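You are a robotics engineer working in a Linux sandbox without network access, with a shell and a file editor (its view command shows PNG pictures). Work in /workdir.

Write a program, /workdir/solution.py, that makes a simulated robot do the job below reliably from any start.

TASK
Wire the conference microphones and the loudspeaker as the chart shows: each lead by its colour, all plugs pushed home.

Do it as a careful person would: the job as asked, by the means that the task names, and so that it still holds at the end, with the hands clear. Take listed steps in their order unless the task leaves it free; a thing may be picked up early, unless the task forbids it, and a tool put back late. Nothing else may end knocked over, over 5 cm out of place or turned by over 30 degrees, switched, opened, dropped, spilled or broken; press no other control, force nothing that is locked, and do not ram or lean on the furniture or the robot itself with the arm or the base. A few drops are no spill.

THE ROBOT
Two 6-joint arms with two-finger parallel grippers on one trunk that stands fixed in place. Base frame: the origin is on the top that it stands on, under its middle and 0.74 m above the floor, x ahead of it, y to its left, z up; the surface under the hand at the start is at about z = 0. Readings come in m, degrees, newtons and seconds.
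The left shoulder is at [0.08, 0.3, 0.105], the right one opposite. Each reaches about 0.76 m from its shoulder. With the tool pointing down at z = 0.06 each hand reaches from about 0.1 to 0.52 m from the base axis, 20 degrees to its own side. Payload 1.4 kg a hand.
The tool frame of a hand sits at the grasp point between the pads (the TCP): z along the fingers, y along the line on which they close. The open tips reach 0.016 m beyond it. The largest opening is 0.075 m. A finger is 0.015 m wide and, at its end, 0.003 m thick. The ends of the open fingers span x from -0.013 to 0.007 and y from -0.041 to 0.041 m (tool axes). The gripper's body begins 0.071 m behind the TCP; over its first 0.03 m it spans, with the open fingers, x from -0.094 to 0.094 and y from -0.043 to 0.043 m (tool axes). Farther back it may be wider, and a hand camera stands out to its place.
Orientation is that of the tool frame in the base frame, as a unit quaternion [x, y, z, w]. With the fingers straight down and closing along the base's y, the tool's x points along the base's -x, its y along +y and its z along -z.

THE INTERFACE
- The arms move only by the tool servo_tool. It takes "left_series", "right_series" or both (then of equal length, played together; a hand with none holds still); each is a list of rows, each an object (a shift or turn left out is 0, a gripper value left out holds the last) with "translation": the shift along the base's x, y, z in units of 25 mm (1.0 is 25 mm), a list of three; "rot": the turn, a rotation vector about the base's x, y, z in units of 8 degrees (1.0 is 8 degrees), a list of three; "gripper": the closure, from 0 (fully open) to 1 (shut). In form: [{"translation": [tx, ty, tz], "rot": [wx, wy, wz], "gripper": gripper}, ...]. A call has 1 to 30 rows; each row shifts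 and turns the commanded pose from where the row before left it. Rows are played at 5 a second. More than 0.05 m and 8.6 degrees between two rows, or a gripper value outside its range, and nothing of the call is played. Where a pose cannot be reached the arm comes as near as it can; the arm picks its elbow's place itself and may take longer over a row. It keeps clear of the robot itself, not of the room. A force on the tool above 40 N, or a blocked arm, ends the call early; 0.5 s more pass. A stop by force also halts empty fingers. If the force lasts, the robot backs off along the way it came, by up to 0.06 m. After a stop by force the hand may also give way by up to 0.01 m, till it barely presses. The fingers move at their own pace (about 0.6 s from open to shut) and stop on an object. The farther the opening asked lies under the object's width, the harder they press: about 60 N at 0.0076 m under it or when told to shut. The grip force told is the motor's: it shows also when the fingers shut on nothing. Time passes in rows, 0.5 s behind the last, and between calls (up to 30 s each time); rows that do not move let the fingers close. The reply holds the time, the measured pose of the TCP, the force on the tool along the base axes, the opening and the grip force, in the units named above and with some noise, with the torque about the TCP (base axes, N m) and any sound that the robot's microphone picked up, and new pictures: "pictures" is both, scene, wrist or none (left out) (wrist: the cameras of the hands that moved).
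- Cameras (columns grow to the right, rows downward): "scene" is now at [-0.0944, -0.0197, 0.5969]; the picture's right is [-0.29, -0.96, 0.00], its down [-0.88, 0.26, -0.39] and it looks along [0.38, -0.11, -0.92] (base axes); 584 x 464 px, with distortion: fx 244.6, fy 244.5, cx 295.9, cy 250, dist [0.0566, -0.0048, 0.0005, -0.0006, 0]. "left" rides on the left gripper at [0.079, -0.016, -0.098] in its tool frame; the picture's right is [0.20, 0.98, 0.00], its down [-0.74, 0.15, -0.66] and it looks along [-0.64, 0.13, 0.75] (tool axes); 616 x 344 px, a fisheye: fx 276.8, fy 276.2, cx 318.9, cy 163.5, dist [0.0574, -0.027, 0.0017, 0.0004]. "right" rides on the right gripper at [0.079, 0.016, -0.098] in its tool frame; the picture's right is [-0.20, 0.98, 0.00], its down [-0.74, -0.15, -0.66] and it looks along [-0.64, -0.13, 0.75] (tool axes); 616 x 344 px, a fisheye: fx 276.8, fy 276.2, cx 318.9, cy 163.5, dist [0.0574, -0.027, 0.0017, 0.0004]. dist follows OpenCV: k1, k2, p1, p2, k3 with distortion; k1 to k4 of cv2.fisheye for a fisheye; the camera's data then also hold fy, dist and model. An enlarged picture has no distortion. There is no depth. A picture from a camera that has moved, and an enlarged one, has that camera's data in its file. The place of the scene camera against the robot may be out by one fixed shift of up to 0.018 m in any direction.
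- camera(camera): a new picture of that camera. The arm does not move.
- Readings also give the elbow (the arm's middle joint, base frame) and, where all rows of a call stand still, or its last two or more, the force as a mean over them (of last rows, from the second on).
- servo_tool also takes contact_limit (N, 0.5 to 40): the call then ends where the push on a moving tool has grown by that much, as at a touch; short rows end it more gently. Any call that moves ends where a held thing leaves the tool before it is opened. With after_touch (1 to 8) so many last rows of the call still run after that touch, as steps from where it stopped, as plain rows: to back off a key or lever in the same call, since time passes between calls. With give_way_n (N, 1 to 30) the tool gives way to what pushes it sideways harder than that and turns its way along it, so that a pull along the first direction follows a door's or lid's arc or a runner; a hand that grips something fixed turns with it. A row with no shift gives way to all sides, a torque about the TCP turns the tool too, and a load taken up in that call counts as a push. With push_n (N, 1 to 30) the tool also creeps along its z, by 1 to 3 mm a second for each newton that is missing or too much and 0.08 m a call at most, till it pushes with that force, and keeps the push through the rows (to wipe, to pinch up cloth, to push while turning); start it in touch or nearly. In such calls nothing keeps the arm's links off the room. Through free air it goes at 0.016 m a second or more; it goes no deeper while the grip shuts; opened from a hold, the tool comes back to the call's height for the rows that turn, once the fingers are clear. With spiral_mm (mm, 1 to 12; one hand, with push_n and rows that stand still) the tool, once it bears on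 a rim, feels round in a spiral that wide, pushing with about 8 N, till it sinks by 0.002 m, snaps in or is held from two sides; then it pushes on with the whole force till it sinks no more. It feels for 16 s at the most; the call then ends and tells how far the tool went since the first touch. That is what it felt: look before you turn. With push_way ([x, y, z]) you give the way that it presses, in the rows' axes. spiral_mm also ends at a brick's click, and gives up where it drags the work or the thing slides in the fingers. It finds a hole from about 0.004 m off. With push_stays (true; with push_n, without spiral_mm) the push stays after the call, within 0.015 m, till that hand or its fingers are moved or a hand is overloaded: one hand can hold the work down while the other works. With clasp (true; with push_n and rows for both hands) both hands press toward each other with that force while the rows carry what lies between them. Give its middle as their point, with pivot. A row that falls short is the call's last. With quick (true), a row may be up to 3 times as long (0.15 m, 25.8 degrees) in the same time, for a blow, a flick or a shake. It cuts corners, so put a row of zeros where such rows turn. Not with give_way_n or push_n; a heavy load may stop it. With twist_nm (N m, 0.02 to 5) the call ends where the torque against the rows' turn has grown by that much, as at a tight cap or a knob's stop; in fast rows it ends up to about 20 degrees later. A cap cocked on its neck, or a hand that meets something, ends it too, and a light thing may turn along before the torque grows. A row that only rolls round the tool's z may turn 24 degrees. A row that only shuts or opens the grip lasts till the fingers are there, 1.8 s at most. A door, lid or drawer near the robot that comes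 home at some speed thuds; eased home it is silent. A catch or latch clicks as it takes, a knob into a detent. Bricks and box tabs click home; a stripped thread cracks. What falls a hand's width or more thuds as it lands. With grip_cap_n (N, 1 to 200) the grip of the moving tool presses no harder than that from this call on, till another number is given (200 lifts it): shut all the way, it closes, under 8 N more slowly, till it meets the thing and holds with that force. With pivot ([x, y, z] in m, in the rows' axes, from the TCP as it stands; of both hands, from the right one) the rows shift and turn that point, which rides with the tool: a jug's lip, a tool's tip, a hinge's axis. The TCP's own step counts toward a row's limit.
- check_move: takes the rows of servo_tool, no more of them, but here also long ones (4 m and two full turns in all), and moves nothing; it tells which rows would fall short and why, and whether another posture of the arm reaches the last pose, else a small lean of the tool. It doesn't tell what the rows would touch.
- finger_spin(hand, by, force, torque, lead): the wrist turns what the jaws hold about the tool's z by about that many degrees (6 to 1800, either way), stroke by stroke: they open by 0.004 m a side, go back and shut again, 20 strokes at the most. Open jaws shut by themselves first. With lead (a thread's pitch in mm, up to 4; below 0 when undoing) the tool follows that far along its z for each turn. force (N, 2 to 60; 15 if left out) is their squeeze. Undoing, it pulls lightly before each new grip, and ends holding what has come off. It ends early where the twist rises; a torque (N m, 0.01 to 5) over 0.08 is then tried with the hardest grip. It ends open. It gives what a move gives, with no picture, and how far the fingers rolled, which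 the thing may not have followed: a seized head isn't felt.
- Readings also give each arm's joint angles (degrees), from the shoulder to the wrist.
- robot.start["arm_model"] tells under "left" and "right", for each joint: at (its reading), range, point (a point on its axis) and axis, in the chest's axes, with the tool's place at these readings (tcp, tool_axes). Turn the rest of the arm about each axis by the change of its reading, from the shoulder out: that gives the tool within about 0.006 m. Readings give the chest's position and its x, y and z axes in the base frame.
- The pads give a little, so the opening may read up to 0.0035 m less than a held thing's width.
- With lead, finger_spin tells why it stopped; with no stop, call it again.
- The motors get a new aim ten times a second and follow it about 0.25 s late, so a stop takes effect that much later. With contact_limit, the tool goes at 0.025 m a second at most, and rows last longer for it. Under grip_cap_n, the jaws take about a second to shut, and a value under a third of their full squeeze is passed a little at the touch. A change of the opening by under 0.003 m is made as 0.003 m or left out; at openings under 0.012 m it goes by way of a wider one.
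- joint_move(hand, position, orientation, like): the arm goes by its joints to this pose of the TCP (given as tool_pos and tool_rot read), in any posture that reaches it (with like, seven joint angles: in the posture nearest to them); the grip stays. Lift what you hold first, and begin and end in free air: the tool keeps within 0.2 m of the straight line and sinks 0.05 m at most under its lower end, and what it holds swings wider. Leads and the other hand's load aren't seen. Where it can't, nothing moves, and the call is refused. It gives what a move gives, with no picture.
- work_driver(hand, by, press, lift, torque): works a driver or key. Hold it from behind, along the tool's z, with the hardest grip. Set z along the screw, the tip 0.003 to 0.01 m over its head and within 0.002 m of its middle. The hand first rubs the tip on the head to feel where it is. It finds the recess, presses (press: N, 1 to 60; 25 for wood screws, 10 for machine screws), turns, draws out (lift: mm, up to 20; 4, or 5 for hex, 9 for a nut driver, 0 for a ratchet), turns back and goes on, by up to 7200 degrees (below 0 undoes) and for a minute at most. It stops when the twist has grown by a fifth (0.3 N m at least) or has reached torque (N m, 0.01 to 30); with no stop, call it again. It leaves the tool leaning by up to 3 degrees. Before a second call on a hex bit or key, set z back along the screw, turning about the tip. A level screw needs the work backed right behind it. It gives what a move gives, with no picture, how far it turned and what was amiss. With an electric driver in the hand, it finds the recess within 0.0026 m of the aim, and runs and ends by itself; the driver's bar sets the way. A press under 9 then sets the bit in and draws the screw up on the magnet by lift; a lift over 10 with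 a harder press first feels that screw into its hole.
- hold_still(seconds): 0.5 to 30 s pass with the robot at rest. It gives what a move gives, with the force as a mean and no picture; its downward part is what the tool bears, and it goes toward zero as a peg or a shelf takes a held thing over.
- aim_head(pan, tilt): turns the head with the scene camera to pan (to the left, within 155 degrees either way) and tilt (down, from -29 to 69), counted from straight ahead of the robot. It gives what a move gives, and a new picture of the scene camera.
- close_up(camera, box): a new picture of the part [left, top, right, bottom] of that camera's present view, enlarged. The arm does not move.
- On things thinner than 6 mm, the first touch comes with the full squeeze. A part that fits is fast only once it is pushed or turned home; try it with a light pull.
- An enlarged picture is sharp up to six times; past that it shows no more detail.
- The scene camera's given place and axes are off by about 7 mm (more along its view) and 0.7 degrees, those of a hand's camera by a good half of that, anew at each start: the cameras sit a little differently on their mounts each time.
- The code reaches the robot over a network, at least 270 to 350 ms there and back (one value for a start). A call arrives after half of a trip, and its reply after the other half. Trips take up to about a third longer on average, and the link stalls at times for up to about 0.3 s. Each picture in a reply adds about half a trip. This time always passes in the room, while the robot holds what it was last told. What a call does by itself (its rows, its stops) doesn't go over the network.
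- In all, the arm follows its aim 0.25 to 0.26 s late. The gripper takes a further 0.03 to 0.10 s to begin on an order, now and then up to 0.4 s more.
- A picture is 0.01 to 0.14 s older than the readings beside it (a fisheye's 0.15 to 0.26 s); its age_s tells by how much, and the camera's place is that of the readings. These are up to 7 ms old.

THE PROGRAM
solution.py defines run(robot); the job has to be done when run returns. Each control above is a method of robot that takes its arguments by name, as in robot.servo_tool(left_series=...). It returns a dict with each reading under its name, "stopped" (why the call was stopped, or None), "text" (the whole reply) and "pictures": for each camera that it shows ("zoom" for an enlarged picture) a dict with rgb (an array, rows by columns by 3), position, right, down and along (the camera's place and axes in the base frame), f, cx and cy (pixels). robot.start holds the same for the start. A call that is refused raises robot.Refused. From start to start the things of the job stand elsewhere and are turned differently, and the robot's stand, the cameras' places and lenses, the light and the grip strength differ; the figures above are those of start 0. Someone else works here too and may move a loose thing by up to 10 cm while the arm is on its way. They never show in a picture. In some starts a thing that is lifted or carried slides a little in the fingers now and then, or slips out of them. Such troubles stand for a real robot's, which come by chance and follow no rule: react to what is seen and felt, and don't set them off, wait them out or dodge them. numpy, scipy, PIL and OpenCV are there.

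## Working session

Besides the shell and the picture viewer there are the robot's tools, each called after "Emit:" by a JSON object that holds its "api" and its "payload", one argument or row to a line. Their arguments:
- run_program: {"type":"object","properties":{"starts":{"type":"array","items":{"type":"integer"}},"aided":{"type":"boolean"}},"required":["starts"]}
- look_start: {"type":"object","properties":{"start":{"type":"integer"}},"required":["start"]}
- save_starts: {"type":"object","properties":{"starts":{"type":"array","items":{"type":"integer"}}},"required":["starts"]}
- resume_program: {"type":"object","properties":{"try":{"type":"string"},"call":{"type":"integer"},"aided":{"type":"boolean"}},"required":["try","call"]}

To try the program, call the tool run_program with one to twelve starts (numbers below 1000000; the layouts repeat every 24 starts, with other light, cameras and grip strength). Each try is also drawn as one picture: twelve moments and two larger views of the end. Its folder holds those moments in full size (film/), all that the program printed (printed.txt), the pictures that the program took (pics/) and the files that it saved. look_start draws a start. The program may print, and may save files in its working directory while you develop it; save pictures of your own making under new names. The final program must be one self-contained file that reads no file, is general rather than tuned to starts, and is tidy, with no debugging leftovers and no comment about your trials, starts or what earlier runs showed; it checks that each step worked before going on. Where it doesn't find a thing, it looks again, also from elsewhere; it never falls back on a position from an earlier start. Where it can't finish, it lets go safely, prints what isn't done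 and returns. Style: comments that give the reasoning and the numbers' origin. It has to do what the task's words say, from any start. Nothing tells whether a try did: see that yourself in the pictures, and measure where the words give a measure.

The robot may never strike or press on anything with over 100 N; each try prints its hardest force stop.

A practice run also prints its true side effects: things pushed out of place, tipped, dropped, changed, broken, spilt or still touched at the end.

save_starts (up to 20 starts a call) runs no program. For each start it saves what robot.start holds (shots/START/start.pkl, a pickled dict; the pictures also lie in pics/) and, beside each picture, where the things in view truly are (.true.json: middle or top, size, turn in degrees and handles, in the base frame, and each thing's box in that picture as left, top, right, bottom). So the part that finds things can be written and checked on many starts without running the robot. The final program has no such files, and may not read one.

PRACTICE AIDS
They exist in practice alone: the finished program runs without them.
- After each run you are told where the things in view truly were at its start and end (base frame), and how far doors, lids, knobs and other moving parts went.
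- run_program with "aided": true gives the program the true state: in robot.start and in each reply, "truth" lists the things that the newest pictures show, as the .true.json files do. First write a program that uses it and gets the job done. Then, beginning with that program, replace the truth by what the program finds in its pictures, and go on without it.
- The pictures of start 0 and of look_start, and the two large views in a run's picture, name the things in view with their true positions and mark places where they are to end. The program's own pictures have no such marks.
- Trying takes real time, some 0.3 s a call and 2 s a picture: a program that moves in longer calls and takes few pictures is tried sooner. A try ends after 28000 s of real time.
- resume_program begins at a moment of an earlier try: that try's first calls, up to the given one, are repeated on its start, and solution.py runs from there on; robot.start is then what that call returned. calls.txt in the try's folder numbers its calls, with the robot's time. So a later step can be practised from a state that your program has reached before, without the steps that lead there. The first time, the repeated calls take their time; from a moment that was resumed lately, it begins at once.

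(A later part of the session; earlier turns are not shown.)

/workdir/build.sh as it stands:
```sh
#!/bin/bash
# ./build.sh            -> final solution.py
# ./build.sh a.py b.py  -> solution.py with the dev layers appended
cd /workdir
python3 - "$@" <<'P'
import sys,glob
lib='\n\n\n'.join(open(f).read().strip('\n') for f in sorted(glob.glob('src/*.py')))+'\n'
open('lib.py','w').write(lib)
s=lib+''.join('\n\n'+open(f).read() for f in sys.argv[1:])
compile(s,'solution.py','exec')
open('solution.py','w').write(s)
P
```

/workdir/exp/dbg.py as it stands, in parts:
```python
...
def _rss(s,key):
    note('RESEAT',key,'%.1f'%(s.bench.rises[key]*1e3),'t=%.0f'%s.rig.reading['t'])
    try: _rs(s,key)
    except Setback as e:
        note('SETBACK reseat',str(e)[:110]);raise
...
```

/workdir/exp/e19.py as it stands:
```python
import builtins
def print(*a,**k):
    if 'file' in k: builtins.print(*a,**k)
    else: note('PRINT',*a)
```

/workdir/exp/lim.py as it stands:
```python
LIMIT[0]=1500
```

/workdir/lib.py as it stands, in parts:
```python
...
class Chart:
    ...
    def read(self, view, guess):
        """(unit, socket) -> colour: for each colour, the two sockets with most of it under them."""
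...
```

```bash
cd /workdir && cat src/70_plan.py
```

```text
# ------------------------------------------------------------------------------------------------
# Choosing grips and places.  Many choices are drawn up, each gets a cost, and the cheapest is taken.
# ------------------------------------------------------------------------------------------------

# From where a hand first looks, in its tool frame: the arms may be 0.03 m off, and against each
# other 0.045 m.  The shift to the camera's side keeps the goal near the middle of the picture.
STAND_OFF = shift(0.02, 0, -0.062)
LOOK_OPENING, NEAR_OPENING = 0.06, 0.034
SNUG_OPENING = 0.027  # leaves a cable that doubles back beside its plug outside the jaws
BETWEEN_ARMS = np.array([0.25, 0.0])  # where both hands reach best
# The way of a hand that lays a lead out: how far behind the place where the far plug is to end,
# and how high.  That plug hangs 0.3 m below the hand; it is set down, and then drawn straight.
LAY_OUT = np.array([(-0.12, 0.37), (-0.08, 0.28), (0.05, 0.2), (0.17, 0.1), (0.29, 0.06)])
DETOUR = 14  # the cost of laying a plug down and picking it up again; an easy step costs 0 to 2
LINE_OF_SIGHT = np.array([-0.57, 0, 0.82])  # from a hand's camera to its fingertips
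RETREAT = 0.15  # along the fingers from a plug that is in: out of any arch that its cable makes
# Plans stay this far inside the joints' ranges, to leave room for steering by sight.  A straight
# elbow and a wrist swayed by a right angle steer badly, so they get more.
SPARE_LOW, SPARE_HIGH = np.array([[6, 6, 22, 7, 14, 8], [6, 6, 6, 7, 14, 8]]) * DEG


def grasp(lean, along, depth):
    """The tool's pose in a plug's frame, the jaws closing along the plug's y.

    At a `lean` of 0 the fingers come straight down on the lying plug, the camera over its cable;
    at 90 degrees they come from behind, at -90 from the front.  The point `along` the plug's axis
    lies `depth` behind the middle of the fingertips.
    """
    return shift(x=along) @ turn(Y, np.pi - lean) @ shift(z=depth) @ inverse(TIPS)


def plugging_grasp(pitch):
    """By the wide faces, so that the hand leans toward the front by `pitch` when the plug is in."""
    return turn(X, 90 * DEG) @ grasp(90 * DEG + pitch, 0, 6 * MM)


def nose_grasp(plug, lean):
    """By the nose, as deep as leaves the fingers' edges a little room before the plug's body."""
    grasps = grasp(lean, 0, 3 * MM * np.abs(np.cos(lean)))
    edges = place(grasps, np.array([(5, 0, 16), (-5, 0, 16), (-13, 0, 8)]) * MM)
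    room = 7 * MM if plug.is_round else 4.5 * MM
    return shift(x=PLUG_FACE + room - edges[..., X].min(-1)) @ grasps


def improve(rough_costs, fine_costs, whim, middle, spread):
    """The lowest cost and its row of numbers, sought at random and then round the best ones.

    `fine_costs` take long to work out, and are only added where the rough ones leave a chance.
    """
    samples, costs = np.zeros((0, len(middle))), np.zeros(0)
    wave = RANDOM.normal(0, 0.7 / spread)
    for share in np.geomspace(0.6, 0.1, 7):
        if len(samples):
            new = RANDOM.normal(RANDOM.choice(samples, 600), share * spread)
        else:
            new = RANDOM.normal(middle, spread, (15000, len(middle)))
        rough = rough_costs(new) + whim / 2 * np.sin((new - middle) @ wave)
        best = np.argsort(rough)[:min(np.isfinite(rough).sum(), 200 if len(samples) else 600)]
        if len(best):
            samples = np.vstack([samples, new[best]])
            costs = np.r_[costs, rough[best] + fine_costs(new[best])]
            best = np.argsort(costs)[:min(np.isfinite(costs).sum(), 12)]
            samples, costs = samples[best], costs[best]
    return (costs[0], samples[0]) if len(samples) else (np.inf, middle)


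def posture_cost(hand, tools):
    q = joints_for(hand, tools)
    spare = np.minimum(q - JOINT_LOW - SPARE_LOW, JOINT_HIGH - SPARE_HIGH - q).min(-1)
    return np.where(spare > 0, 1 - ramp(spare, 0, 12 * DEG), np.inf)


def swollen(balls, points):
    """Balls that allow for a hand whose place at some point is known, but its turn only to 3°."""
    centres, radii = balls
    return centres, radii + 3 * DEG * length(centres - points[..., None, :])


def stand_cost(bench, hand, tools, opening, by_sight=False):
    """How awkward tool poses are; infinite where out of reach or too near to something.

    A hand that is steered `by_sight` of what stands on the table may come much nearer to it.  If
    need be, a fingertip may slide down a casing's side.
    """
    costs = posture_cost(hand, tools)
    fine = np.isfinite(costs)
    balls = arm_balls(hand, joints_for(hand, tools[fine]), opening)
    if by_sight:
        balls = swollen(balls, (tools[fine] @ TIPS)[..., :3, 3])
    room = np.minimum(bench.clearance(balls, table=not by_sight) - (0 if by_sight else 0.015),
                      foot_clearance(tools[fine]) - 0.01)
    room[(balls[0][..., Z] < balls[1] - 2 * MM).any(-1)] = -1
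    costs[fine] += np.interp(room / MM, [-3, 3, 20], [8, 1.5, 0], left=np.inf)
    return costs


def approach_cost(bench, hand, tools, opening, by_sight=False):
    """The cost of standing at tool poses and of coming to them along the fingers."""
    return (stand_cost(bench, hand, tools, opening, by_sight)
            + stand_cost(bench, hand, tools @ STAND_OFF, LOOK_OPENING, by_sight))


def clutter_distance(points, clutter):
    return cKDTree(clutter[:, :2]).query(points[..., :2])[0]


# -- picking up ----------------------------------------------------------------------------------

@dataclass
class Pick:
    cost: float
    hand: str
    part: str
    pose: np.ndarray  # of the plug
    grasp: np.ndarray
    opening: float


def plan_pick(bench, hand, plug, pose, onward):
    """The best way for a hand to pick up a plug; `onward` gives the cost of going on with each part.

    On the body, leans round 20 degrees leave the nose free for the other hand; those round 165 are
    the same with the hand turned about.  On the nose, leans round -25 and 210 leave the body free.
    """
    ends = place(pose, [(PLUG_TAIL, 0, 0), (plug.tip, 0, 0)])
    clutter = bench.clutter[line_distance(bench.clutter, *ends) > 0.015]
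    picks = []
    for part, opening in (("body", 34), ("body", 25), ("nose", 30), ("boot", 20)):
        if part not in onward:
            continue
        leans = ([*range(-40, 1, 8), *range(198, 231, 6)] if part == "nose"
                 else [*range(-30, 61, 10), *range(150, 211, 10)])
        quarter, tilt, lean = choices(range(4), range(-24, 25, 12), leans)
        if part == "nose":
            grasps = nose_grasp(plug, lean * DEG)
            costs = np.minimum(np.abs(lean + 25), np.abs(lean - 210)) / 10
        else:
            along = -20 if part == "boot" else -6 if plug.is_round else -3  # white must show well
            grasps = grasp(lean * DEG, along * MM, 3.5 * MM)
            costs = (np.minimum(np.abs(lean - 20), np.abs(lean - 165) + 30) / 20
                     + 2 * plug.is_round * (lean < 10))
        grasps = turn(X, (90 * quarter + tilt) * DEG) @ grasps
        jaws = place(pose @ grasps, grid(0, np.linspace(-1, 1, 7) * opening / 2, 16) * MM)
        costs += (approach_cost(bench, hand, pose @ grasps, opening * MM, True) + onward[part]
                  + 4 * ramp(clutter_distance(jaws, clutter).min(1), 8 * MM, 2 * MM)
                  + np.abs(tilt) / 10 + (opening < 30) + bench.whim * RANDOM.random(len(lean)))
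        picks.append(Pick(costs.min(), hand, part, pose, grasps[costs.argmin()], opening * MM))
    return cheapest(picks)


def off_table(plug, pose, hold):
    """A grasp on a lying plug, turned about the fingertips till the camera is clear of the table.

    The hand may lean 6 degrees more than is read, which brings the camera 0.014 m lower.
    """
    holds = hold @ TIPS @ turn(Y, np.array(sorted(range(-20, 21), key=abs)) * DEG) @ inverse(TIPS)
    heights = (place(pose @ holds, HAND_BALLS[:, :3])[..., Z] - HAND_BALLS[:, 3]).min(1)
    return holds[np.minimum(heights - place(pose, plug.corners)[:, Z].min(), 0.014).argmax()]


def cheapest(options):
    return min(options, key=lambda option: option.cost)


# -- plugging in ---------------------------------------------------------------------------------

def plugging_costs(bench, hand, plug, key, grasps):
    """The ways round that a plug may sit in a socket, and their costs (rows) for some grasps."""
    seats = SEATED @ turn(X, plug.alike * DEG)
    local = seats[:, None] @ grasps
    aside = np.abs(np.arctan2(local[..., Y, Z], local[..., X, Z])).ravel()
    tools = bench.socket(key) @ local.reshape(-1, 4, 4)
    above = shift(z=plug.tip - PLUG_FACE + 0.01) @ tools
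    costs = (approach_cost(bench, hand, above, 2 * PLUG_RADIUS, True)
             + stand_cost(bench, hand, tools, 2 * PLUG_RADIUS, True)
             + np.where(aside < 55 * DEG, aside / (20 * DEG), np.inf))  # it steers by the label
    return seats, costs.reshape(len(seats), -1)


def plan_seat(bench, hand, plug, key, held):
    """The pose in a socket's frame in which a hand can put the plug that it holds."""
    seats, costs = plugging_costs(bench, hand, plug, key, inverse(held))
    # With the plug further from the fingers' line, the camera would not see into the socket.
    if costs.min() == np.inf or not 0.3 < held[X, X] < 0.88 or held[Z, X] < 0:
        raise Setback(f"the {hand} hand cannot plug in with this grip")
    return seats[costs.argmin()]


def plan_plugging(bench, hand, plug, key):
    """The cost and the best grasp for plugging into a socket.

    The more the hand leans, the further it is from the goosenecks and the loudspeaker's tower, but
    the flatter is its camera's view of the socket.  A grasp may come out 3 degrees steeper.
    """
    pitches = np.arange(30, 55, 3)
    grasps = plugging_grasp(pitches * DEG)
    costs = plugging_costs(bench, hand, plug, key, grasps)[1].min(0) + (pitches - 30) / 5
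    costs = (costs[1:] + costs[:-1]) / 2
    return costs.min(), grasps[1 + costs.argmin()]


def plan_waiting(bench, helper, held, key, work):
    """The tool pose in which the helper holds a lead's other plug while the worker is at `work`.

    That is well within the cable's reach, its tail toward the socket, and over the bare table.
    """
    worker, tail = OTHER[helper], place(bench.socket(key) @ SEATED, TAIL)
    crowded = bench.beside(*(arm_balls(worker, joints_for(worker, tool), NEAR_OPENING)
                             for tool in work @ shift(z=np.linspace(0, -RETREAT, 3))))

    def tools_for(samples):
        x, y, z, yaw, pitch, roll = samples.T
        yaw = yaw + np.arctan2(y - ARM_BASE[helper][Y], x - ARM_BASE[helper][X])
        return shift(x, y, z) @ turn(Z, yaw) @ turn(Y, np.pi - pitch) @ turn(Z, roll)

    def rough_costs(samples):
        tools = tools_for(samples)
        poses = tools @ held
        way = place(poses, TAIL) - tail
        return (posture_cost(helper, tools) + np.abs(poses[:, Z, 3] - 0.09) / 0.04
                + np.interp(length(way), [0.12, 0.15, 0.2], [0, 1, 8], right=np.inf)
                - 1.5 * (poses[:, :3, X] * way).sum(1) / length(way)
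                + 3 * ramp(way @ bench.row[:3, X], -0.08, -0.03)
                + 3 * ramp(line_clearance(work, tail, tail + way), 0.03, 0))

    def fine_costs(samples):
        return stand_cost(crowded, helper, tools_for(samples), 0.01)

    cost, best = improve(rough_costs, fine_costs, bench.whim,
                         np.r_[tail[:2] - 0.1 * bench.row[:2, X], 0.12, 0, 45 * DEG, 0],
                         np.r_[0.12, 0.15, 0.04, 25 * DEG, 25 * DEG, 60 * DEG])
    if cost == np.inf:
        raise Setback(f"the {helper} hand has no place to wait")
    return tools_for(best)


# -- passing from hand to hand -------------------------------------------------------------------

def hands_clear(grasp_a, grasps_b):
    """Whether two hands on one plug keep clear of each other, either of them open."""
    def bulk(grasps, opening):
        centres, radii = hand_balls(opening)
        return swollen((place(grasps, centres), radii), np.zeros(3))

    return np.all([ball_clearance(bulk(grasp_a, a), bulk(grasps_b, b)) > -1 * MM
                   for a, b in ((0.016, NEAR_OPENING), (NEAR_OPENING, 0.008))], 0)


@dataclass
class Meeting:
    cost: float
    pose: np.ndarray = None  # of the plug
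    grasps: dict = None  # by hand


def plan_meeting(bench, plug, worker, hold, vice, anchor, near):
    """Where the worker, with the grasp `hold`, and the helper, with `vice`, can share a plug.

    The plug stays about level with the worker above it: the cable then hangs down out of the way.
    Staying low and `near` where the lead lies disturbs it least.  If the cable is fast at an
    `anchor`, its length is a hard limit, and the worker's camera must not get behind it.  The
    cameras should look down, as the table is a plainer background than the room, against which a
    white plug hardly shows at all.
    """
    helper = OTHER[worker]
    vices = turn(X, plug.alike * DEG) @ vice
    vices = vices[hands_clear(hold, vices)]
    if not len(vices):
        return Meeting(np.inf)
    wrist_up = np.arctan2(-hold[Y, Z], -hold[Z, Z])

    def meetings(samples):
        side, x, y, z, yaw, dip, roll = samples.T
        # Halfway between straight across and straight at the helper's base suits both arms.
        yaw = yaw + np.arctan2(ARM_BASE[helper][Y] - y, (ARM_BASE[helper][X] - x) / 2)
        poses = shift(x, y, z) @ turn(Z, yaw) @ turn(Y, dip) @ turn(X, wrist_up + roll)
        return poses, {helper: vices[np.int_(side % 1 * len(vices))], worker: hold}

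    def rough_costs(samples):
        poses, grasps = meetings(samples)
        costs = length(samples[:, 5:]) / (30 * DEG) + np.abs(poses[:, Z, 3] - 0.12) / 0.04
        for hand, each in grasps.items():
            tools = poses @ each
            rise = tools[:, Z, :3] @ LINE_OF_SIGHT
            costs += (posture_cost(hand, tools) + ramp(rise, -0.1, 0.5)
                      + 4 * (plug.colour == "white") * ramp(rise, -0.7, 0))
        if anchor is None:
            return costs + np.maximum(length(place(poses, TAIL) - near) - 0.14, 0) / 0.05
        cable = line_clearance(poses @ hold, poses[:, :3, 3], anchor)
        stretch = length(place(poses, TAIL) - anchor)
        marks = [0.05, 0.13, plug.leash - 0.02, plug.leash]
        return (costs + 5 * ramp(cable, 0.05, 0)
                + np.interp(stretch, marks, [2, 0, 1, 3], right=np.inf))

    def fine_costs(samples):
        poses, grasps = meetings(samples)
        return sum(approach_cost(bench, hand, poses @ each, NEAR_OPENING)
                   for hand, each in grasps.items())

    middle = BETWEEN_ARMS if anchor is None else (BETWEEN_ARMS + anchor[:2]) / 2
    cost, best = improve(rough_costs, fine_costs, bench.whim, np.r_[0, middle, 0.16, 0, 0, 0],
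                         np.r_[0.5, 0.07, 0.09, 0.04, 35 * DEG, 22 * DEG, 35 * DEG])
    return Meeting(cost, *meetings(best))


def plan_regrip(bench, plug, worker, hold, final, anchor, near):
    """The meeting at which the helper takes a plug, so that it can give it back in a `final` grasp.

    The helper best comes in line with the nose and takes it by its narrow sides.  A round plug it
    takes from any side, and then has to see its face: the worker's finger may hide the rest.
    """
    best = Meeting(np.inf)
    ways = ((0, -25), [0]) if plug.is_round else ((0, 35, -35, 60), (0, 1))
    for slant, quarter in itertools.product(*ways):
        cost = abs(slant) / 20 + quarter
        if cost + 4 < best.cost:  # else it could not be much better
            vice = turn(X, quarter * 90 * DEG) @ nose_grasp(plug, (slant - 90) * DEG)
            first, second = (plan_meeting(bench, plug, worker, each, vice, anchor, near)
                             for each in (hold, final))
            best = cheapest([best, replace(first, cost=cost + first.cost + second.cost)])
    return best


# -- laying down ---------------------------------------------------------------------------------

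def lying_cost(bench, hand, poses, grasps):
    """How badly plugs lie for being picked up with one of some grasps.

    A plug never lands just as it is meant to, so it needs room round it and may be turned.
    """
    ends = place(poses, [TAIL, -TAIL])
    costs = 4 * ramp(bench.clearance((ends, np.zeros(2)), table=False), 0.06, 0.01)
    for spring in (-25, 0, 25):
        costs += np.min([np.minimum(stand_cost(bench, hand, poses @ turn(Z, spring * DEG) @ each,
                                               NEAR_OPENING, True), 4) for each in grasps], 0)
    return costs


def plan_lay_down(bench, hand, plug, held, near, anchor=None):
    """The tool pose that lays a held plug down near a point, so that it is easy to take again."""
    corners = np.vstack([place(held, plug.corners), *fingers(FINGER_CORNERS, NEAR_OPENING)])
    again = [grasp(20 * DEG, 0, 0), turn(X, np.pi) @ grasp(165 * DEG, 0, 0)]

    def tools_for(samples):
        x, y, yaw, lean = samples.T
        tools = shift(x, y) @ turn(Z, yaw) @ turn(Y, np.pi - lean)
        return shift(z=3 * MM - place(tools, corners)[..., Z].min(-1)) @ tools

    def rough_costs(samples):
        tools = tools_for(samples)
        poses = tools @ held
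        costs = (length((poses[:, :3, 3] - near)[:, :2]) / 0.04 + 5 * np.abs(poses[:, Z, X])
                 + 4 * ramp(clutter_distance(poses[:, :3, 3], bench.clutter), 0.05, 0.01)
                 + posture_cost(hand, tools) + 9 * ramp(np.abs(samples[:, 3]), 28 * DEG, 40 * DEG))
        if anchor is not None:  # the further from it, the less the cable lifts the plug's tail
            marks = [0.1, plug.leash - 0.03, plug.leash]
            costs += np.interp(length(place(poses, TAIL) - anchor), marks, [4, 0, 3], right=np.inf)
        return costs

    def fine_costs(samples):
        tools = tools_for(samples)
        poses = tools @ held
        lying = shift(*poses[:, :2, 3].T, PLUG_RADIUS) @ turn(Z, heading(poses))
        return (approach_cost(bench, hand, shift(z=0.03) @ tools, NEAR_OPENING)
                + lying_cost(bench, hand, lying, again))

    cost, best = improve(rough_costs, fine_costs, bench.whim, np.r_[near[:2], 0, 0],
                         np.r_[0.07, 0.07, 2, 25 * DEG])
    if cost == np.inf:
        raise Setback("there is no place to lay the plug down")
    return tools_for(best)


def plan_lay_out(bench, worker, plug):
    """The tool poses by which the worker lays a lead out, and the spot where its far plug ends.

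    That is a clear spot with the plug's nose toward the helper, give or take the 0.07 m by which
    the cable's curl draws it on and toward the robot.  The hand goes along the row with its camera
    leading.  It leans well forward, so that the curl lies down flat instead of arching up and
    rolling the far plug over.
    """
    helper = OTHER[worker]
    grasps = [turn(X, np.pi) @ nose_grasp(plug, 210 * DEG)]
    behind, heights = LAY_OUT.T[..., None]
    side = np.sign(ARM_BASE[helper][Y])
    across = heading(bench.row) + side * 90 * DEG

    def landings(samples):
        x, y, yaw = np.transpose(samples)
        return shift(x, y, PLUG_RADIUS) @ turn(Z, across + yaw)

    def ways(samples):
        poses = landings(samples)
        x, y, _ = np.moveaxis((poses @ shift(x=-behind))[..., :3, 3], -1, 0)
        yaw = np.arctan2(y - ARM_BASE[worker][Y], x - ARM_BASE[worker][X])
        pitch = np.interp(heights, (0.06, 0.34), (38, 60)) * DEG
        roll = np.clip(wrap(yaw[-1] - heading(poses)), -98 * DEG, 98 * DEG)
        return shift(x, y, heights) @ turn(Z, yaw) @ turn(Y, np.pi - pitch) @ turn(Z, roll)

    def rough_costs(samples):
        track = place(landings(samples), grid(np.linspace(-0.06, 0.03, 4), 0, 0))
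        cable = place(inverse(bench.row) @ landings(samples), grid([0, -0.24], 0, 0))
        return (posture_cost(worker, ways(samples)).mean(0) + np.abs(samples[:, 2]) / (15 * DEG)
                + 3 * ramp(clutter_distance(track, bench.clutter), 0.05, 0.01).mean(1)
                + 8 * ramp(UNIT_FRONT - cable[..., X].max(1), 0.16, 0.02))

    def fine_costs(samples):
        return (sum(stand_cost(bench, worker, tools, 2 * PLUG_RADIUS) for tools in ways(samples))
                + np.mean([lying_cost(bench, helper, landings(samples) @ shift(x, side * y), grasps)
                           for x, y in ((0.02, 0.05), (0, -0.02), (-0.07, 0.05))], 0))

    cost, best = improve(rough_costs, fine_costs, bench.whim, np.r_[BETWEEN_ARMS, 0],
                         np.r_[0.05, 0.08, 15 * DEG])
    if cost == np.inf:
        raise Setback("there is no place to lay the lead out")
    return ways([best])[:, 0], landings(best)[:3, 3]


def plan_turn_about(bench, hand, start, goal, sways):
    """The postures by which a hand with a plug gets from one posture's roll to another's.

    It rolls with the fingers straight down, and then `sways` them toward its camera.
    """
    yaws, outs = choices(np.arange(-60, 61, 10) * DEG, (0.22, 0.25, 0.28))
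    sways = -np.sign(goal[ROLL]) * np.r_[0, 0, 0, sways] * DEG
    postures = np.tile(rest_joints(yaws, outs, 0.11, 0), (len(sways), 1, 1))
    postures[..., ROLL] = np.interp(range(len(sways)), (0, 2), (start[ROLL], goal[ROLL]))[:, None]
    postures[..., SWAY] = sways[:, None]
    room = bench.clearance(arm_balls(hand, postures, NEAR_OPENING)).min(0)
    way = tool_distance(postures[0], start) + tool_distance(postures[-1], goal)
    return postures[:, np.argmin(way + ramp(room, 0.05, -0.05))]
```

```bash
cd /workdir && sed -i "s/(s.bench.rises\[key\]\*1e3)/(s.bench.rises.get(key,0)*1e3)/" exp/dbg.py && echo 'LIMIT[0]=1700' > exp/lim.py && ./build.sh exp/dbg.py exp/e19.py exp/lim.py && cat > chk.py <<'E'
# undefined and unused names
import ast,builtins,sys,re
s=open('lib.py').read();t=ast.parse(s)
loads=set();stores=set();attrs=set();defs={}
for n in ast.walk(t):
    if isinstance(n,ast.Name): (loads if isinstance(n.ctx,ast.Load) else stores).add(n.id)
    elif isinstance(n,(ast.FunctionDef,ast.ClassDef)): stores.add(n.name)
    elif isinstance(n,ast.arg): stores.add(n.arg)
    elif isinstance(n,ast.alias): stores.add((n.asname or n.name).split('.')[0])
    elif isinstance(n,ast.ExceptHandler) and n.name: stores.add(n.name)
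    elif isinstance(n,ast.Attribute):
        if isinstance(n.ctx,ast.Load): attrs.add(n.attr)
        else: defs[n.attr]=1
print('undefined',loads-stores-set(dir(builtins)))
print('unused',stores-loads-attrs, set(defs)-attrs)
import numpy,cv2,scipy.ndimage
from scipy.spatial.transform import Rotation
known=set(dir(numpy)+dir(numpy.ndarray)+dir(cv2)+dir(dict)+dir(list)+dir(set)+dir(str)+dir(Rotation)+dir(scipy.ndimage)+dir(numpy.linalg)+dir(numpy.random.default_rng()))
print('attrs',attrs-stores-set(defs)-known)
print('long',[(i+1,len(l)) for i,l in enumerate(s.split('\n')) if len(l)>100])
E
python chk.py; python -c "import solution"
```

```text
undefined set()
unused {'__init__', '_'} set()
attrs {'Refused', 'default_rng', 'product', 'equations', 'query', 'fun'}
long [(403, 102), (429, 101), (436, 101), (581, 104), (798, 102), (810, 102), (979, 101), (1069, 102), (1090, 101), (1137, 104), (1216, 101), (1238, 101), (1356, 101), (1738, 101), (1745, 102), (1840, 102), (1924, 101), (1936, 105), (2078, 101), (2161, 101), (2176, 101), (2221, 101), (2266, 102), (2308, 102), (2325, 103), (2331, 101), (2350, 101)]
```

Emit:
{"api": "run_program", "payload": {
  "starts": [241,242,247,260,263,245,248,251,255,256,258,259]
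}}

```text
start 241: the program ran to its end; ended at 1442 s after 621 calls; force stops 2, the hardest at 40 N; side effects: none; picture: runs/044_start241/film.png
truly, at the start (base frame, m): white lead middle [0.189, 0.273, 0.003]; white plug middle [0.281, 0.306, 0.008], turned -92.0 degrees; white plug middle [0.278, 0.234, 0.008], turned -92.0 degrees; red lead middle [0.219, 0.085, 0.006]; red plug middle [0.307, 0.132, 0.008], turned -84.0 degrees; red plug middle [0.309, 0.061, 0.008], turned -82.0 degrees; blue lead middle [0.237, -0.045, 0.005]; blue plug middle [0.332, -0.021, 0.008], turned -95.0 degrees; blue plug middle [0.322, -0.091, 0.008], turned -97.0 degrees; yellow lead middle [0.256, -0.285, 0.003]; yellow plug middle [0.308, -0.204, 0.008], turned -55.0 degrees; yellow plug middle [0.349, -0.263, 0.008], turned -55.0 degrees; loudspeaker middle [0.472, 0.301, 0.076], turned -88.0 degrees; clerk microphone middle [0.459, -0.357, 0.115], turned -89.0 degrees; control unit middle [0.463, 0.13, 0.021], turned -90.0 degrees; guest microphone middle [0.463, -0.2, 0.115], turned -90.0 degrees
truly, at the end (base frame, m): white lead middle [0.431, 0.24, 0.076]; white plug middle [0.434, 0.186, 0.047], turned 90.0 degrees; white plug middle [0.443, 0.3, 0.047], turned -88.0 degrees; red lead middle [0.451, 0.011, 0.091]; red plug middle [0.434, 0.074, 0.055], turned 180.0 degrees; red plug middle [0.434, -0.016, 0.055], turned 180.0 degrees; blue lead middle [0.445, -0.094, 0.109]; blue plug middle [0.434, -0.166, 0.055], turned 180.0 degrees; blue plug middle [0.434, -0.084, 0.055], turned 0.0 degrees; yellow lead middle [0.456, -0.269, 0.129]; yellow plug middle [0.429, -0.324, 0.055], turned 1.0 degrees; yellow plug middle [0.434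, -0.234, 0.055], turned 1.0 degrees; loudspeaker middle [0.472, 0.301, 0.076], turned -88.0 degrees; clerk microphone middle [0.459, -0.357, 0.115], turned -89.0 degrees; guest microphone middle [0.463, -0.2, 0.115], turned -90.0 degrees; control unit middle [0.463, 0.13, 0.021], turned -90.0 degrees

start 242: the program ran to its end; ended at 1176 s after 479 calls; force stops 0; side effects: none; picture: runs/044_start242/film.png
truly, at the start (base frame, m): white lead middle [0.197, 0.165, 0.004]; white plug middle [0.26, 0.239, 0.008], turned -62.0 degrees; white plug middle [0.295, 0.177, 0.007], turned -62.0 degrees; red lead middle [0.208, 0.093, 0.005]; red plug middle [0.303, 0.108, 0.008], turned -103.0 degrees; red plug middle [0.287, 0.038, 0.008], turned -103.0 degrees; blue lead middle [0.221, -0.103, 0.003]; blue plug middle [0.29, -0.036, 0.008], turned -68.0 degrees; blue plug middle [0.317, -0.103, 0.008], turned -68.0 degrees; yellow lead middle [0.247, -0.295, 0.003]; yellow plug middle [0.343, -0.308, 0.008], turned -120.0 degrees; yellow plug middle [0.307, -0.37, 0.008], turned -120.0 degrees; loudspeaker middle [0.459, 0.308, 0.076], turned -86.0 degrees; clerk microphone middle [0.485, -0.35, 0.115], turned -92.0 degrees; guest microphone middle [0.458, -0.197, 0.115], turned -84.0 degrees; control unit middle [0.46, 0.141, 0.021], turned -87.0 degrees
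truly, at the end (base frame, m): white lead middle [0.43, 0.232, 0.07]; white plug middle [0.429, 0.196, 0.047], turned 66.0 degrees; white plug middle [0.43, 0.306, 0.047], turned 56.0 degrees; red lead middle [0.442, 0.002, 0.096]; red plug middle [0.434, -0.016, 0.055], turned 0.0 degrees; red plug middle [0.433, 0.084, 0.055], turned -177.0 degrees; blue lead middle [0.434, -0.142, 0.104]; blue plug middle [0.425, -0.166, 0.055], turned 5.0 degrees; blue plug middle [0.434, -0.084, 0.055], turned 0.0 degrees; yellow lead middle [0.435, -0.259, 0.095]; yellow plug middle [0.432, -0.234, 0.055], turned 6.0 degrees; yellow plug middle [0.457, -0.315, 0.055], turned 177.0 degrees; loudspeaker middle [0.459, 0.308, 0.076], turned -86.0 degrees; guest microphone middle [0.458, -0.197, 0.115], turned -84.0 degrees; clerk microphone middle [0.485, -0.35, 0.115], turned -92.0 degrees; control unit middle [0.46, 0.141, 0.021], turned -87.0 degrees

start 247: the program ran to its end; ended at 1154 s after 478 calls; force stops 1, the hardest at 55 N; side effects: none; picture: runs/044_start247/film.png
truly, at the start (base frame, m): white lead middle [0.164, 0.186, 0.004]; white plug middle [0.248, 0.244, 0.008], turned -75.0 degrees; white plug middle [0.26, 0.161, 0.007], turned -83.0 degrees; red lead middle [0.224, 0.069, 0.005]; red plug middle [0.306, 0.125, 0.008], turned -76.0 degrees; red plug middle [0.317, 0.054, 0.008], turned -77.0 degrees; blue lead middle [0.22, -0.061, 0.004]; blue plug middle [0.317, -0.053, 0.008], turned -105.0 degrees; blue plug middle [0.296, -0.121, 0.008], turned -107.0 degrees; yellow lead middle [0.244, -0.2, 0.003]; yellow plug middle [0.34, -0.21, 0.008], turned -118.0 degrees; yellow plug middle [0.307, -0.273, 0.008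], turned -118.0 degrees; loudspeaker middle [0.457, 0.293, 0.076], turned -88.0 degrees; clerk microphone middle [0.487, -0.349, 0.115], turned -98.0 degrees; guest microphone middle [0.456, -0.197, 0.115], turned -87.0 degrees; control unit middle [0.463, 0.13, 0.021], turned -90.0 degrees
truly, at the end (base frame, m): white lead middle [0.446, 0.216, 0.086]; white plug middle [0.428, 0.292, 0.047], turned -153.0 degrees; white plug middle [0.434, 0.186, 0.047], turned 48.0 degrees; red lead middle [0.444, 0.005, 0.096]; red plug middle [0.431, -0.019, 0.055], turned 176.0 degrees; red plug middle [0.434, 0.074, 0.055], turned 0.0 degrees; blue lead middle [0.441, -0.137, 0.129]; blue plug middle [0.427, -0.087, 0.055], turned -3.0 degrees; blue plug middle [0.425, -0.164, 0.055], turned 1.0 degrees; yellow lead middle [0.463, -0.276, 0.135]; yellow plug middle [0.462, -0.311, 0.055], turned -8.0 degrees; yellow plug middle [0.428, -0.232, 0.055], turned 3.0 degrees; loudspeaker middle [0.457, 0.293, 0.076], turned -88.0 degrees; guest microphone middle [0.455, -0.197, 0.115], turned -88.0 degrees; clerk microphone middle [0.487, -0.349, 0.115], turned -98.0 degrees; control unit middle [0.463, 0.13, 0.021], turned -90.0 degrees

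start 260: the program ran to its end; ended at 1965 s after 711 calls; force stops 0; side effects: none; picture: runs/044_start260/film.png
truly, at the start (base frame, m): white lead middle [0.465, 0.451, 0.003]; white plug middle [0.546, 0.396, 0.008], turned -145.0 degrees; white plug middle [0.487, 0.356, 0.008], turned -145.0 degrees; red lead middle [0.387, 0.332, 0.003]; red plug middle [0.477, 0.298, 0.008], turned -132.0 degrees; red plug middle [0.429, 0.245, 0.008], turned -132.0 degrees; blue lead middle [0.243, 0.266, 0.003]; blue plug middle [0.31, 0.196, 0.008], turned -158.0 degrees; blue plug middle [0.243, 0.169, 0.008], turned -158.0 degrees; yellow lead middle [0.192, 0.103, 0.003]; yellow plug middle [0.281, 0.06, 0.008], turned -139.0 degrees; yellow plug middle [0.227, 0.013, 0.008], turned -139.0 degrees; clerk microphone middle [0.272, -0.184, 0.115], turned -134.0 degrees; control unit middle [0.561, 0.189, 0.021], turned -135.0 degrees; chair microphone middle [0.433, 0.062, 0.115], turned -135.0 degrees; guest microphone middle [0.327, -0.045, 0.115], turned -135.0 degrees
truly, at the end (base frame, m): white lead middle [0.461, 0.304, 0.008]; white plug middle [0.398, 0.334, 0.008], turned 85.0 degrees; white plug middle [0.458, 0.243, 0.008], turned -148.0 degrees; red lead middle [0.462, 0.119, 0.088]; red plug middle [0.501, 0.17, 0.055], turned -44.0 degrees; red plug middle [0.437, 0.106, 0.055], turned 134.0 degrees; blue lead middle [0.345, 0.005, 0.105]; blue plug middle [0.331, 0.0, 0.055], turned 135.0 degrees; blue plug middle [0.389, 0.058, 0.055], turned -46.0 degrees; yellow lead middle [0.285, -0.132, 0.096]; yellow plug middle [0.283, -0.048, 0.055], turned 135.0 degrees; yellow plug middle [0.275, -0.139, 0.055], turned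 136.0 degrees; clerk microphone middle [0.272, -0.184, 0.115], turned -134.0 degrees; guest microphone middle [0.327, -0.045, 0.115], turned -135.0 degrees; chair microphone middle [0.433, 0.062, 0.115], turned -135.0 degrees; control unit middle [0.561, 0.189, 0.021], turned -135.0 degrees

start 263: the program ran to its end; ended at 1840 s after 698 calls; force stops 1, the hardest at 40 N; side effects: none; picture: runs/044_start263/film.png
truly, at the start (base frame, m): white lead middle [0.479, 0.446, 0.003]; white plug middle [0.537, 0.366, 0.008], turned -165.0 degrees; white plug middle [0.467, 0.348, 0.008], turned -165.0 degrees; red lead middle [0.331, 0.301, 0.003]; red plug middle [0.422, 0.269, 0.008], turned -131.0 degrees; red plug middle [0.375, 0.215, 0.008], turned -131.0 degrees; blue lead middle [0.2, 0.129, 0.003]; blue plug middle [0.291, 0.096, 0.008], turned -131.0 degrees; blue plug middle [0.243, 0.042, 0.008], turned -131.0 degrees; yellow lead middle [0.086, 0.016, 0.003]; yellow plug middle [0.183, 0.014, 0.008], turned -113.0 degrees; yellow plug middle [0.154, -0.052, 0.008], turned -113.0 degrees; clerk microphone middle [0.232, -0.159, 0.115], turned -144.0 degrees; control unit middle [0.561, 0.189, 0.021], turned -135.0 degrees; guest microphone middle [0.325, -0.041, 0.115], turned -131.0 degrees; chair microphone middle [0.433, 0.062, 0.115], turned -135.0 degrees
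truly, at the end (base frame, m): white lead middle [0.479, 0.446, 0.003]; white plug middle [0.537, 0.366, 0.008], turned -165.0 degrees; white plug middle [0.467, 0.348, 0.008], turned -165.0 degrees; red lead middle [0.351, 0.437, 0.01]; red plug middle [0.349, 0.349, 0.008], turned -5.0 degrees; red plug middle [0.418, 0.383, 0.008], turned 31.0 degrees; blue lead middle [0.343, 0.005, 0.108]; blue plug middle [0.326, 0.004, 0.055], turned 138.0 degrees; blue plug middle [0.389, 0.058, 0.055], turned -45.0 degrees; yellow lead middle [0.251, -0.114, 0.106]; yellow plug middle [0.242, -0.115, 0.055], turned 126.0 degrees; yellow plug middle [0.281, -0.047, 0.055], turned -41.0 degrees; clerk microphone middle [0.232, -0.159, 0.115], turned -144.0 degrees; guest microphone middle [0.325, -0.041, 0.115], turned -132.0 degrees; chair microphone middle [0.433, 0.062, 0.115], turned -135.0 degrees; control unit middle [0.561, 0.189, 0.021], turned -135.0 degrees

start 245: the program ran to its end; ended at 1172 s after 498 calls; force stops 0; side effects: none; picture: runs/044_start245/film.png
truly, at the start (base frame, m): white lead middle [0.224, 0.293, 0.003]; white plug middle [0.32, 0.313, 0.008], turned -100.0 degrees; white plug middle [0.308, 0.242, 0.008], turned -99.0 degrees; red lead middle [0.249, 0.106, 0.003]; red plug middle [0.344, 0.125, 0.008], turned -100.0 degrees; red plug middle [0.331, 0.054, 0.008], turned -100.0 degrees; blue lead middle [0.204, -0.133, 0.005]; blue plug middle [0.278, -0.071, 0.008], turned -73.0 degrees; blue plug middle [0.3, -0.141, 0.008], turned -73.0 degrees; yellow lead middle [0.247, -0.227, 0.003]; yellow plug middle [0.344, -0.23, 0.008], turned -114.0 degrees; yellow plug middle [0.314, -0.296, 0.008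], turned -114.0 degrees; loudspeaker middle [0.484, 0.304, 0.076], turned -94.0 degrees; clerk microphone middle [0.456, -0.344, 0.115], turned -91.0 degrees; control unit middle [0.463, 0.13, 0.021], turned -90.0 degrees; guest microphone middle [0.463, -0.2, 0.115], turned -90.0 degrees
truly, at the end (base frame, m): white lead middle [0.459, 0.22, 0.106]; white plug middle [0.455, 0.306, 0.047], turned 63.0 degrees; white plug middle [0.434, 0.186, 0.047], turned 49.0 degrees; red lead middle [0.44, 0.008, 0.095]; red plug middle [0.431, -0.021, 0.055], turned -3.0 degrees; red plug middle [0.434, 0.074, 0.055], turned 0.0 degrees; blue lead middle [0.432, -0.115, 0.088]; blue plug middle [0.434, -0.166, 0.055], turned 0.0 degrees; blue plug middle [0.429, -0.089, 0.055], turned 178.0 degrees; yellow lead middle [0.451, -0.245, 0.082]; yellow plug middle [0.434, -0.234, 0.055], turned 0.0 degrees; yellow plug middle [0.429, -0.31, 0.055], turned 178.0 degrees; loudspeaker middle [0.484, 0.304, 0.076], turned -94.0 degrees; clerk microphone middle [0.456, -0.344, 0.115], turned -91.0 degrees; guest microphone middle [0.463, -0.2, 0.115], turned -90.0 degrees; control unit middle [0.463, 0.13, 0.021], turned -90.0 degrees

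start 248: the program ran to its end; ended at 1390 s after 555 calls; force stops 0; side effects: none; picture: runs/044_start248/film.png
truly, at the start (base frame, m): white lead middle [0.199, 0.259, 0.003]; white plug middle [0.295, 0.289, 0.008], turned -93.0 degrees; white plug middle [0.286, 0.22, 0.008], turned -93.0 degrees; red lead middle [0.206, 0.115, 0.003]; red plug middle [0.301, 0.138, 0.008], turned -98.0 degrees; red plug middle [0.288, 0.067, 0.008], turned -98.0 degrees; blue lead middle [0.21, -0.177, 0.003]; blue plug middle [0.266, -0.098, 0.008], turned -57.0 degrees; blue plug middle [0.305, -0.158, 0.008], turned -59.0 degrees; yellow lead middle [0.166, -0.253, 0.004]; yellow plug middle [0.262, -0.247, 0.008], turned -109.0 degrees; yellow plug middle [0.24, -0.316, 0.008], turned -107.0 degrees; loudspeaker middle [0.476, 0.295, 0.076], turned -83.0 degrees; clerk microphone middle [0.46, -0.35, 0.115], turned -101.0 degrees; control unit middle [0.463, 0.13, 0.021], turned -90.0 degrees; guest microphone middle [0.463, -0.2, 0.115], turned -90.0 degrees
truly, at the end (base frame, m): white lead middle [0.455, 0.211, 0.098]; white plug middle [0.447, 0.292, 0.047], turned 77.0 degrees; white plug middle [0.434, 0.186, 0.047], turned 69.0 degrees; red lead middle [0.428, 0.045, 0.092]; red plug middle [0.422, -0.016, 0.055], turned -1.0 degrees; red plug middle [0.434, 0.074, 0.055], turned -180.0 degrees; blue lead middle [0.436, -0.097, 0.09]; blue plug middle [0.434, -0.166, 0.055], turned -180.0 degrees; blue plug middle [0.421, -0.085, 0.055], turned -1.0 degrees; yellow lead middle [0.457, -0.289, 0.122]; yellow plug middle [0.434, -0.234, 0.055], turned 180.0 degrees; yellow plug middle [0.438, -0.312, 0.055], turned 169.0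 degrees; loudspeaker middle [0.476, 0.295, 0.076], turned -84.0 degrees; clerk microphone middle [0.46, -0.35, 0.115], turned -101.0 degrees; guest microphone middle [0.463, -0.2, 0.115], turned -90.0 degrees; control unit middle [0.463, 0.13, 0.021], turned -90.0 degrees

start 251: the program ran to its end; ended at 2087 s after 812 calls; force stops 0; side effects: none; picture: runs/044_start251/film.png
truly, at the start (base frame, m): white lead middle [0.212, 0.288, 0.003]; white plug middle [0.31, 0.291, 0.008], turned -110.0 degrees; white plug middle [0.286, 0.223, 0.008], turned -110.0 degrees; red lead middle [0.248, 0.089, 0.003]; red plug middle [0.325, 0.148, 0.008], turned -75.0 degrees; red plug middle [0.345, 0.078, 0.008], turned -75.0 degrees; blue lead middle [0.202, -0.152, 0.005]; blue plug middle [0.287, -0.108, 0.008], turned -85.0 degrees; blue plug middle [0.295, -0.179, 0.008], turned -85.0 degrees; yellow lead middle [0.209, -0.276, 0.003]; yellow plug middle [0.305, -0.288, 0.008], turned -117.0 degrees; yellow plug middle [0.273, -0.343, 0.008], turned -116.0 degrees; loudspeaker middle [0.471, 0.304, 0.076], turned -81.0 degrees; clerk microphone middle [0.479, -0.362, 0.115], turned -116.0 degrees; guest microphone middle [0.463, -0.2, 0.115], turned -90.0 degrees; control unit middle [0.456, 0.129, 0.021], turned -88.0 degrees
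truly, at the end (base frame, m): white lead middle [0.44, 0.237, 0.069]; white plug middle [0.425, 0.184, 0.047], turned 65.0 degrees; white plug middle [0.442, 0.3, 0.047], turned 44.0 degrees; red lead middle [0.466, 0.038, 0.093]; red plug middle [0.43, 0.072, 0.056], turned -179.0 degrees; red plug middle [0.416, -0.024, 0.056], turned 0.0 degrees; blue lead middle [0.463, -0.134, 0.094]; blue plug middle [0.415, -0.093, 0.055], turned 0.0 degrees; blue plug middle [0.434, -0.166, 0.055], turned 179.0 degrees; yellow lead middle [0.365, -0.312, 0.018]; yellow plug middle [0.348, -0.341, 0.01], turned -50.0 degrees; yellow plug middle [0.247, -0.291, 0.008], turned -143.0 degrees; loudspeaker middle [0.471, 0.304, 0.076], turned -81.0 degrees; guest microphone middle [0.463, -0.2, 0.115], turned -90.0 degrees; clerk microphone middle [0.479, -0.362, 0.115], turned -116.0 degrees; control unit middle [0.456, 0.129, 0.021], turned -88.0 degrees

start 255: the program ran to its end; ended at 1364 s after 587 calls; force stops 0; side effects: none; picture: runs/044_start255/film.png
truly, at the start (base frame, m): white lead middle [0.233, 0.225, 0.003]; white plug middle [0.295, 0.301, 0.008], turned -61.0 degrees; white plug middle [0.33, 0.238, 0.008], turned -61.0 degrees; red lead middle [0.246, 0.132, 0.005]; red plug middle [0.328, 0.184, 0.008], turned -80.0 degrees; red plug middle [0.341, 0.112, 0.008], turned -79.0 degrees; blue lead middle [0.197, -0.117, 0.003]; blue plug middle [0.263, -0.046, 0.008], turned -65.0 degrees; blue plug middle [0.294, -0.111, 0.008], turned -64.0 degrees; yellow lead middle [0.213, -0.348, 0.003]; yellow plug middle [0.264, -0.266, 0.008], turned -54.0 degrees; yellow plug middle [0.306, -0.324, 0.008], turned -54.0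 degrees; loudspeaker middle [0.454, 0.297, 0.076], turned -89.0 degrees; clerk microphone middle [0.497, -0.346, 0.115], turned -94.0 degrees; guest microphone middle [0.463, -0.2, 0.115], turned -90.0 degrees; control unit middle [0.456, 0.139, 0.021], turned -88.0 degrees
truly, at the end (base frame, m): white lead middle [0.432, 0.238, 0.068]; white plug middle [0.425, 0.194, 0.047], turned 72.0 degrees; white plug middle [0.425, 0.297, 0.047], turned 52.0 degrees; red lead middle [0.439, 0.005, 0.103]; red plug middle [0.426, -0.014, 0.055], turned -180.0 degrees; red plug middle [0.429, 0.082, 0.055], turned 2.0 degrees; blue lead middle [0.452, -0.136, 0.129]; blue plug middle [0.434, -0.166, 0.055], turned 180.0 degrees; blue plug middle [0.426, -0.082, 0.055], turned -179.0 degrees; yellow lead middle [0.483, -0.278, 0.126]; yellow plug middle [0.47, -0.31, 0.055], turned -4.0 degrees; yellow plug middle [0.434, -0.234, 0.055], turned 0.0 degrees; loudspeaker middle [0.454, 0.297, 0.076], turned -89.0 degrees; guest microphone middle [0.463, -0.2, 0.115], turned -90.0 degrees; clerk microphone middle [0.496, -0.346, 0.115], turned -94.0 degrees; control unit middle [0.456, 0.139, 0.021], turned -88.0 degrees

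start 256: the program ran to its end; ended at 1420 s after 618 calls; force stops 2, the hardest at 40 N; side effects: none; picture: runs/044_start256/film.png
truly, at the start (base frame, m): white lead middle [0.181, 0.198, 0.003]; white plug middle [0.271, 0.236, 0.008], turned -89.0 degrees; white plug middle [0.272, 0.164, 0.008], turned -89.0 degrees; red lead middle [0.219, 0.009, 0.003]; red plug middle [0.296, 0.068, 0.008], turned -74.0 degrees; red plug middle [0.315, -0.001, 0.008], turned -74.0 degrees; blue lead middle [0.198, -0.147, 0.004]; blue plug middle [0.251, -0.068, 0.008], turned -55.0 degrees; blue plug middle [0.295, -0.125, 0.008], turned -55.0 degrees; yellow lead middle [0.191, -0.23, 0.004]; yellow plug middle [0.286, -0.214, 0.008], turned -103.0 degrees; yellow plug middle [0.27, -0.285, 0.008], turned -103.0 degrees; loudspeaker middle [0.455, 0.305, 0.076], turned -93.0 degrees; clerk microphone middle [0.479, -0.358, 0.115], turned -100.0 degrees; guest microphone middle [0.463, -0.2, 0.115], turned -90.0 degrees; control unit middle [0.463, 0.13, 0.021], turned -90.0 degrees
truly, at the end (base frame, m): white lead middle [0.436, 0.244, 0.095]; white plug middle [0.426, 0.306, 0.047], turned -67.0 degrees; white plug middle [0.434, 0.186, 0.047], turned 63.0 degrees; red lead middle [0.438, 0.011, 0.089]; red plug middle [0.434, -0.02, 0.055], turned -1.0 degrees; red plug middle [0.434, 0.074, 0.055], turned -180.0 degrees; blue lead middle [0.435, -0.138, 0.103]; blue plug middle [0.434, -0.166, 0.055], turned 0.0 degrees; blue plug middle [0.433, -0.088, 0.055], turned 0.0 degrees; yellow lead middle [0.454, -0.251, 0.1]; yellow plug middle [0.457, -0.32, 0.055], turned 170.0 degrees; yellow plug middle [0.434, -0.234,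 0.055], turned 0.0 degrees; loudspeaker middle [0.455, 0.305, 0.076], turned -93.0 degrees; guest microphone middle [0.463, -0.2, 0.115], turned -90.0 degrees; clerk microphone middle [0.479, -0.358, 0.115], turned -100.0 degrees; control unit middle [0.463, 0.13, 0.021], turned -90.0 degrees

start 258: the program crashed; ended at 1261 s after 530 calls; force stops 2, the hardest at 40 N; side effects: conf white lead is still touched; picture: runs/044_start258/film.png
truly, at the start (base frame, m): white lead middle [0.189, 0.271, 0.003]; white plug middle [0.27, 0.326, 0.008], turned -77.0 degrees; white plug middle [0.286, 0.256, 0.008], turned -77.0 degrees; red lead middle [0.215, 0.091, 0.003]; red plug middle [0.307, 0.122, 0.008], turned -93.0 degrees; red plug middle [0.303, 0.05, 0.008], turned -93.0 degrees; blue lead middle [0.231, -0.117, 0.007]; blue plug middle [0.3, -0.037, 0.008], turned -58.0 degrees; blue plug middle [0.338, -0.098, 0.008], turned -58.0 degrees; yellow lead middle [0.183, -0.167, 0.003]; yellow plug middle [0.28, -0.177, 0.008], turned -118.0 degrees; yellow plug middle [0.246, -0.24, 0.008], turned -118.0 degrees; loudspeaker middle [0.468, 0.351, 0.076], turned -91.0 degrees; guest microphone middle [0.463, -0.15, 0.115], turned -90.0 degrees; clerk microphone middle [0.471, -0.297, 0.115], turned -88.0 degrees; control unit middle [0.463, 0.18, 0.021], turned -90.0 degrees
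truly, at the end (base frame, m): white lead middle [0.453, 0.266, 0.097]; white plug middle [0.439, 0.351, 0.047], turned 53.0 degrees; white plug middle [0.434, 0.236, 0.047], turned 73.0 degrees; red lead middle [0.441, 0.085, 0.117]; red plug middle [0.433, 0.124, 0.055], turned -180.0 degrees; red plug middle [0.414, 0.031, 0.055], turned 178.0 degrees; blue lead middle [0.424, -0.13, 0.061]; blue plug middle [0.433, -0.116, 0.055], turned 0.0 degrees; blue plug middle [0.473, -0.074, 0.01], turned 93.0 degrees; yellow lead middle [0.442, -0.219, 0.068]; yellow plug middle [0.434, -0.184, 0.055], turned 1.0 degrees; yellow plug middle [0.441, -0.264, 0.055], turned -178.0 degrees; loudspeaker middle [0.468, 0.351, 0.076], turned -91.0 degrees; control unit middle [0.463, 0.18, 0.021], turned -90.0 degrees; chair microphone middle [0.443, -0.004, 0.115], turned -91.0 degrees; clerk microphone middle [0.471, -0.297, 0.115], turned -88.0 degrees
Traceback (most recent call last):
  File "solution.py", line 2527, in run
    job.work()
    ~~~~~~~~^^
  File "solution.py", line 2668, in _wk
    try: _work(s)
         ~~~~~^^^
  File "solution.py", line 2516, in work
    lead.connect()
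    ~~~~~~~~~~~~^^
  File "solution.py", line 2645, in _cn
    try: _connect(s)
         ~~~~~~~~^^^
  File "solution.py", line 2450, in connect
    self.plug_last(worker)
    ~~~~~~~~~~~~~~^^^^^^^^
  File "solution.py", line 2421, in plug_last
    persist(lambda: Plugging(self.hands, worker, key).run(), recover=recover)
    ~~~~~~~^^^^^^^^^^^^^^^^^^^^^^^^^^^^^^^^^^^^^^^^^^^^^^^^^^^^^^^^^^^^^^^^^^
  File "solution.py", line 2694, in persist
    return _persist(st,*a,**k)
  File "solution.py", line 51, in persist
    recover()
    ~~~~~~~^^
  File "solution.py", line 2418, in recover
    self.regrip(worker)
    ~~~~~~~~~~~^^^^^^^^
  File "solution.py", line 2354, in regrip
    hands, final = self.hands, self.final_grasp(worker)
                               ~~~~~~~~~~~~~~~~^^^^^^^^
  File "solution.py", line 2345, in final_grasp
    return plan_plugging(self.bench, worker, self.plug, self.empty_sockets(worker)[0])[1]
                                                        ~~~~~~~~~~~~~~~~~~~~~~~~~~^^^
IndexError: list index out of range

start 259: the program ran to its end; ended at 1324 s after 580 calls; force stops 0; side effects: none; picture: runs/044_start259/film.png
truly, at the start (base frame, m): white lead middle [0.164, 0.146, 0.003]; white plug middle [0.251, 0.191, 0.008], turned -84.0 degrees; white plug middle [0.259, 0.12, 0.008], turned -84.0 degrees; red lead middle [0.215, -0.019, 0.004]; red plug middle [0.301, 0.024, 0.008], turned -85.0 degrees; red plug middle [0.308, -0.047, 0.008], turned -87.0 degrees; blue lead middle [0.197, -0.148, 0.006]; blue plug middle [0.292, -0.141, 0.008], turned -108.0 degrees; blue plug middle [0.273, -0.21, 0.008], turned -108.0 degrees; yellow lead middle [0.207, -0.334, 0.003]; yellow plug middle [0.297,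 -0.3, 0.008], turned -91.0 degrees; yellow plug middle [0.296, -0.372, 0.008], turned -91.0 degrees; loudspeaker middle [0.474, 0.257, 0.076], turned -93.0 degrees; guest microphone middle [0.455, -0.253, 0.115], turned -93.0 degrees; clerk microphone middle [0.474, -0.409, 0.115], turned -90.0 degrees; control unit middle [0.463, 0.08, 0.021], turned -90.0 degrees
truly, at the end (base frame, m): white lead middle [0.441, 0.178, 0.095]; white plug middle [0.434, 0.136, 0.047], turned 70.0 degrees; white plug middle [0.445, 0.258, 0.047], turned 52.0 degrees; red lead middle [0.472, -0.023, 0.117]; red plug middle [0.434, -0.066, 0.055], turned -1.0 degrees; red plug middle [0.434, 0.024, 0.055], turned -179.0 degrees; blue lead middle [0.454, -0.19, 0.135]; blue plug middle [0.428, -0.218, 0.055], turned -3.0 degrees; blue plug middle [0.434, -0.134, 0.055], turned 0.0 degrees; yellow lead middle [0.446, -0.313, 0.089]; yellow plug middle [0.444, -0.375, 0.055], turned 0.0 degrees; yellow plug middle [0.424, -0.285, 0.055], turned 177.0 degrees; loudspeaker middle [0.474, 0.257, 0.076], turned -93.0 degrees; guest microphone middle [0.455, -0.253, 0.115], turned -93.0 degrees; clerk microphone middle [0.473, -0.409, 0.115], turned -90.0 degrees; chair microphone middle [0.463, -0.1, 0.115], turned -90.0 degrees
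```

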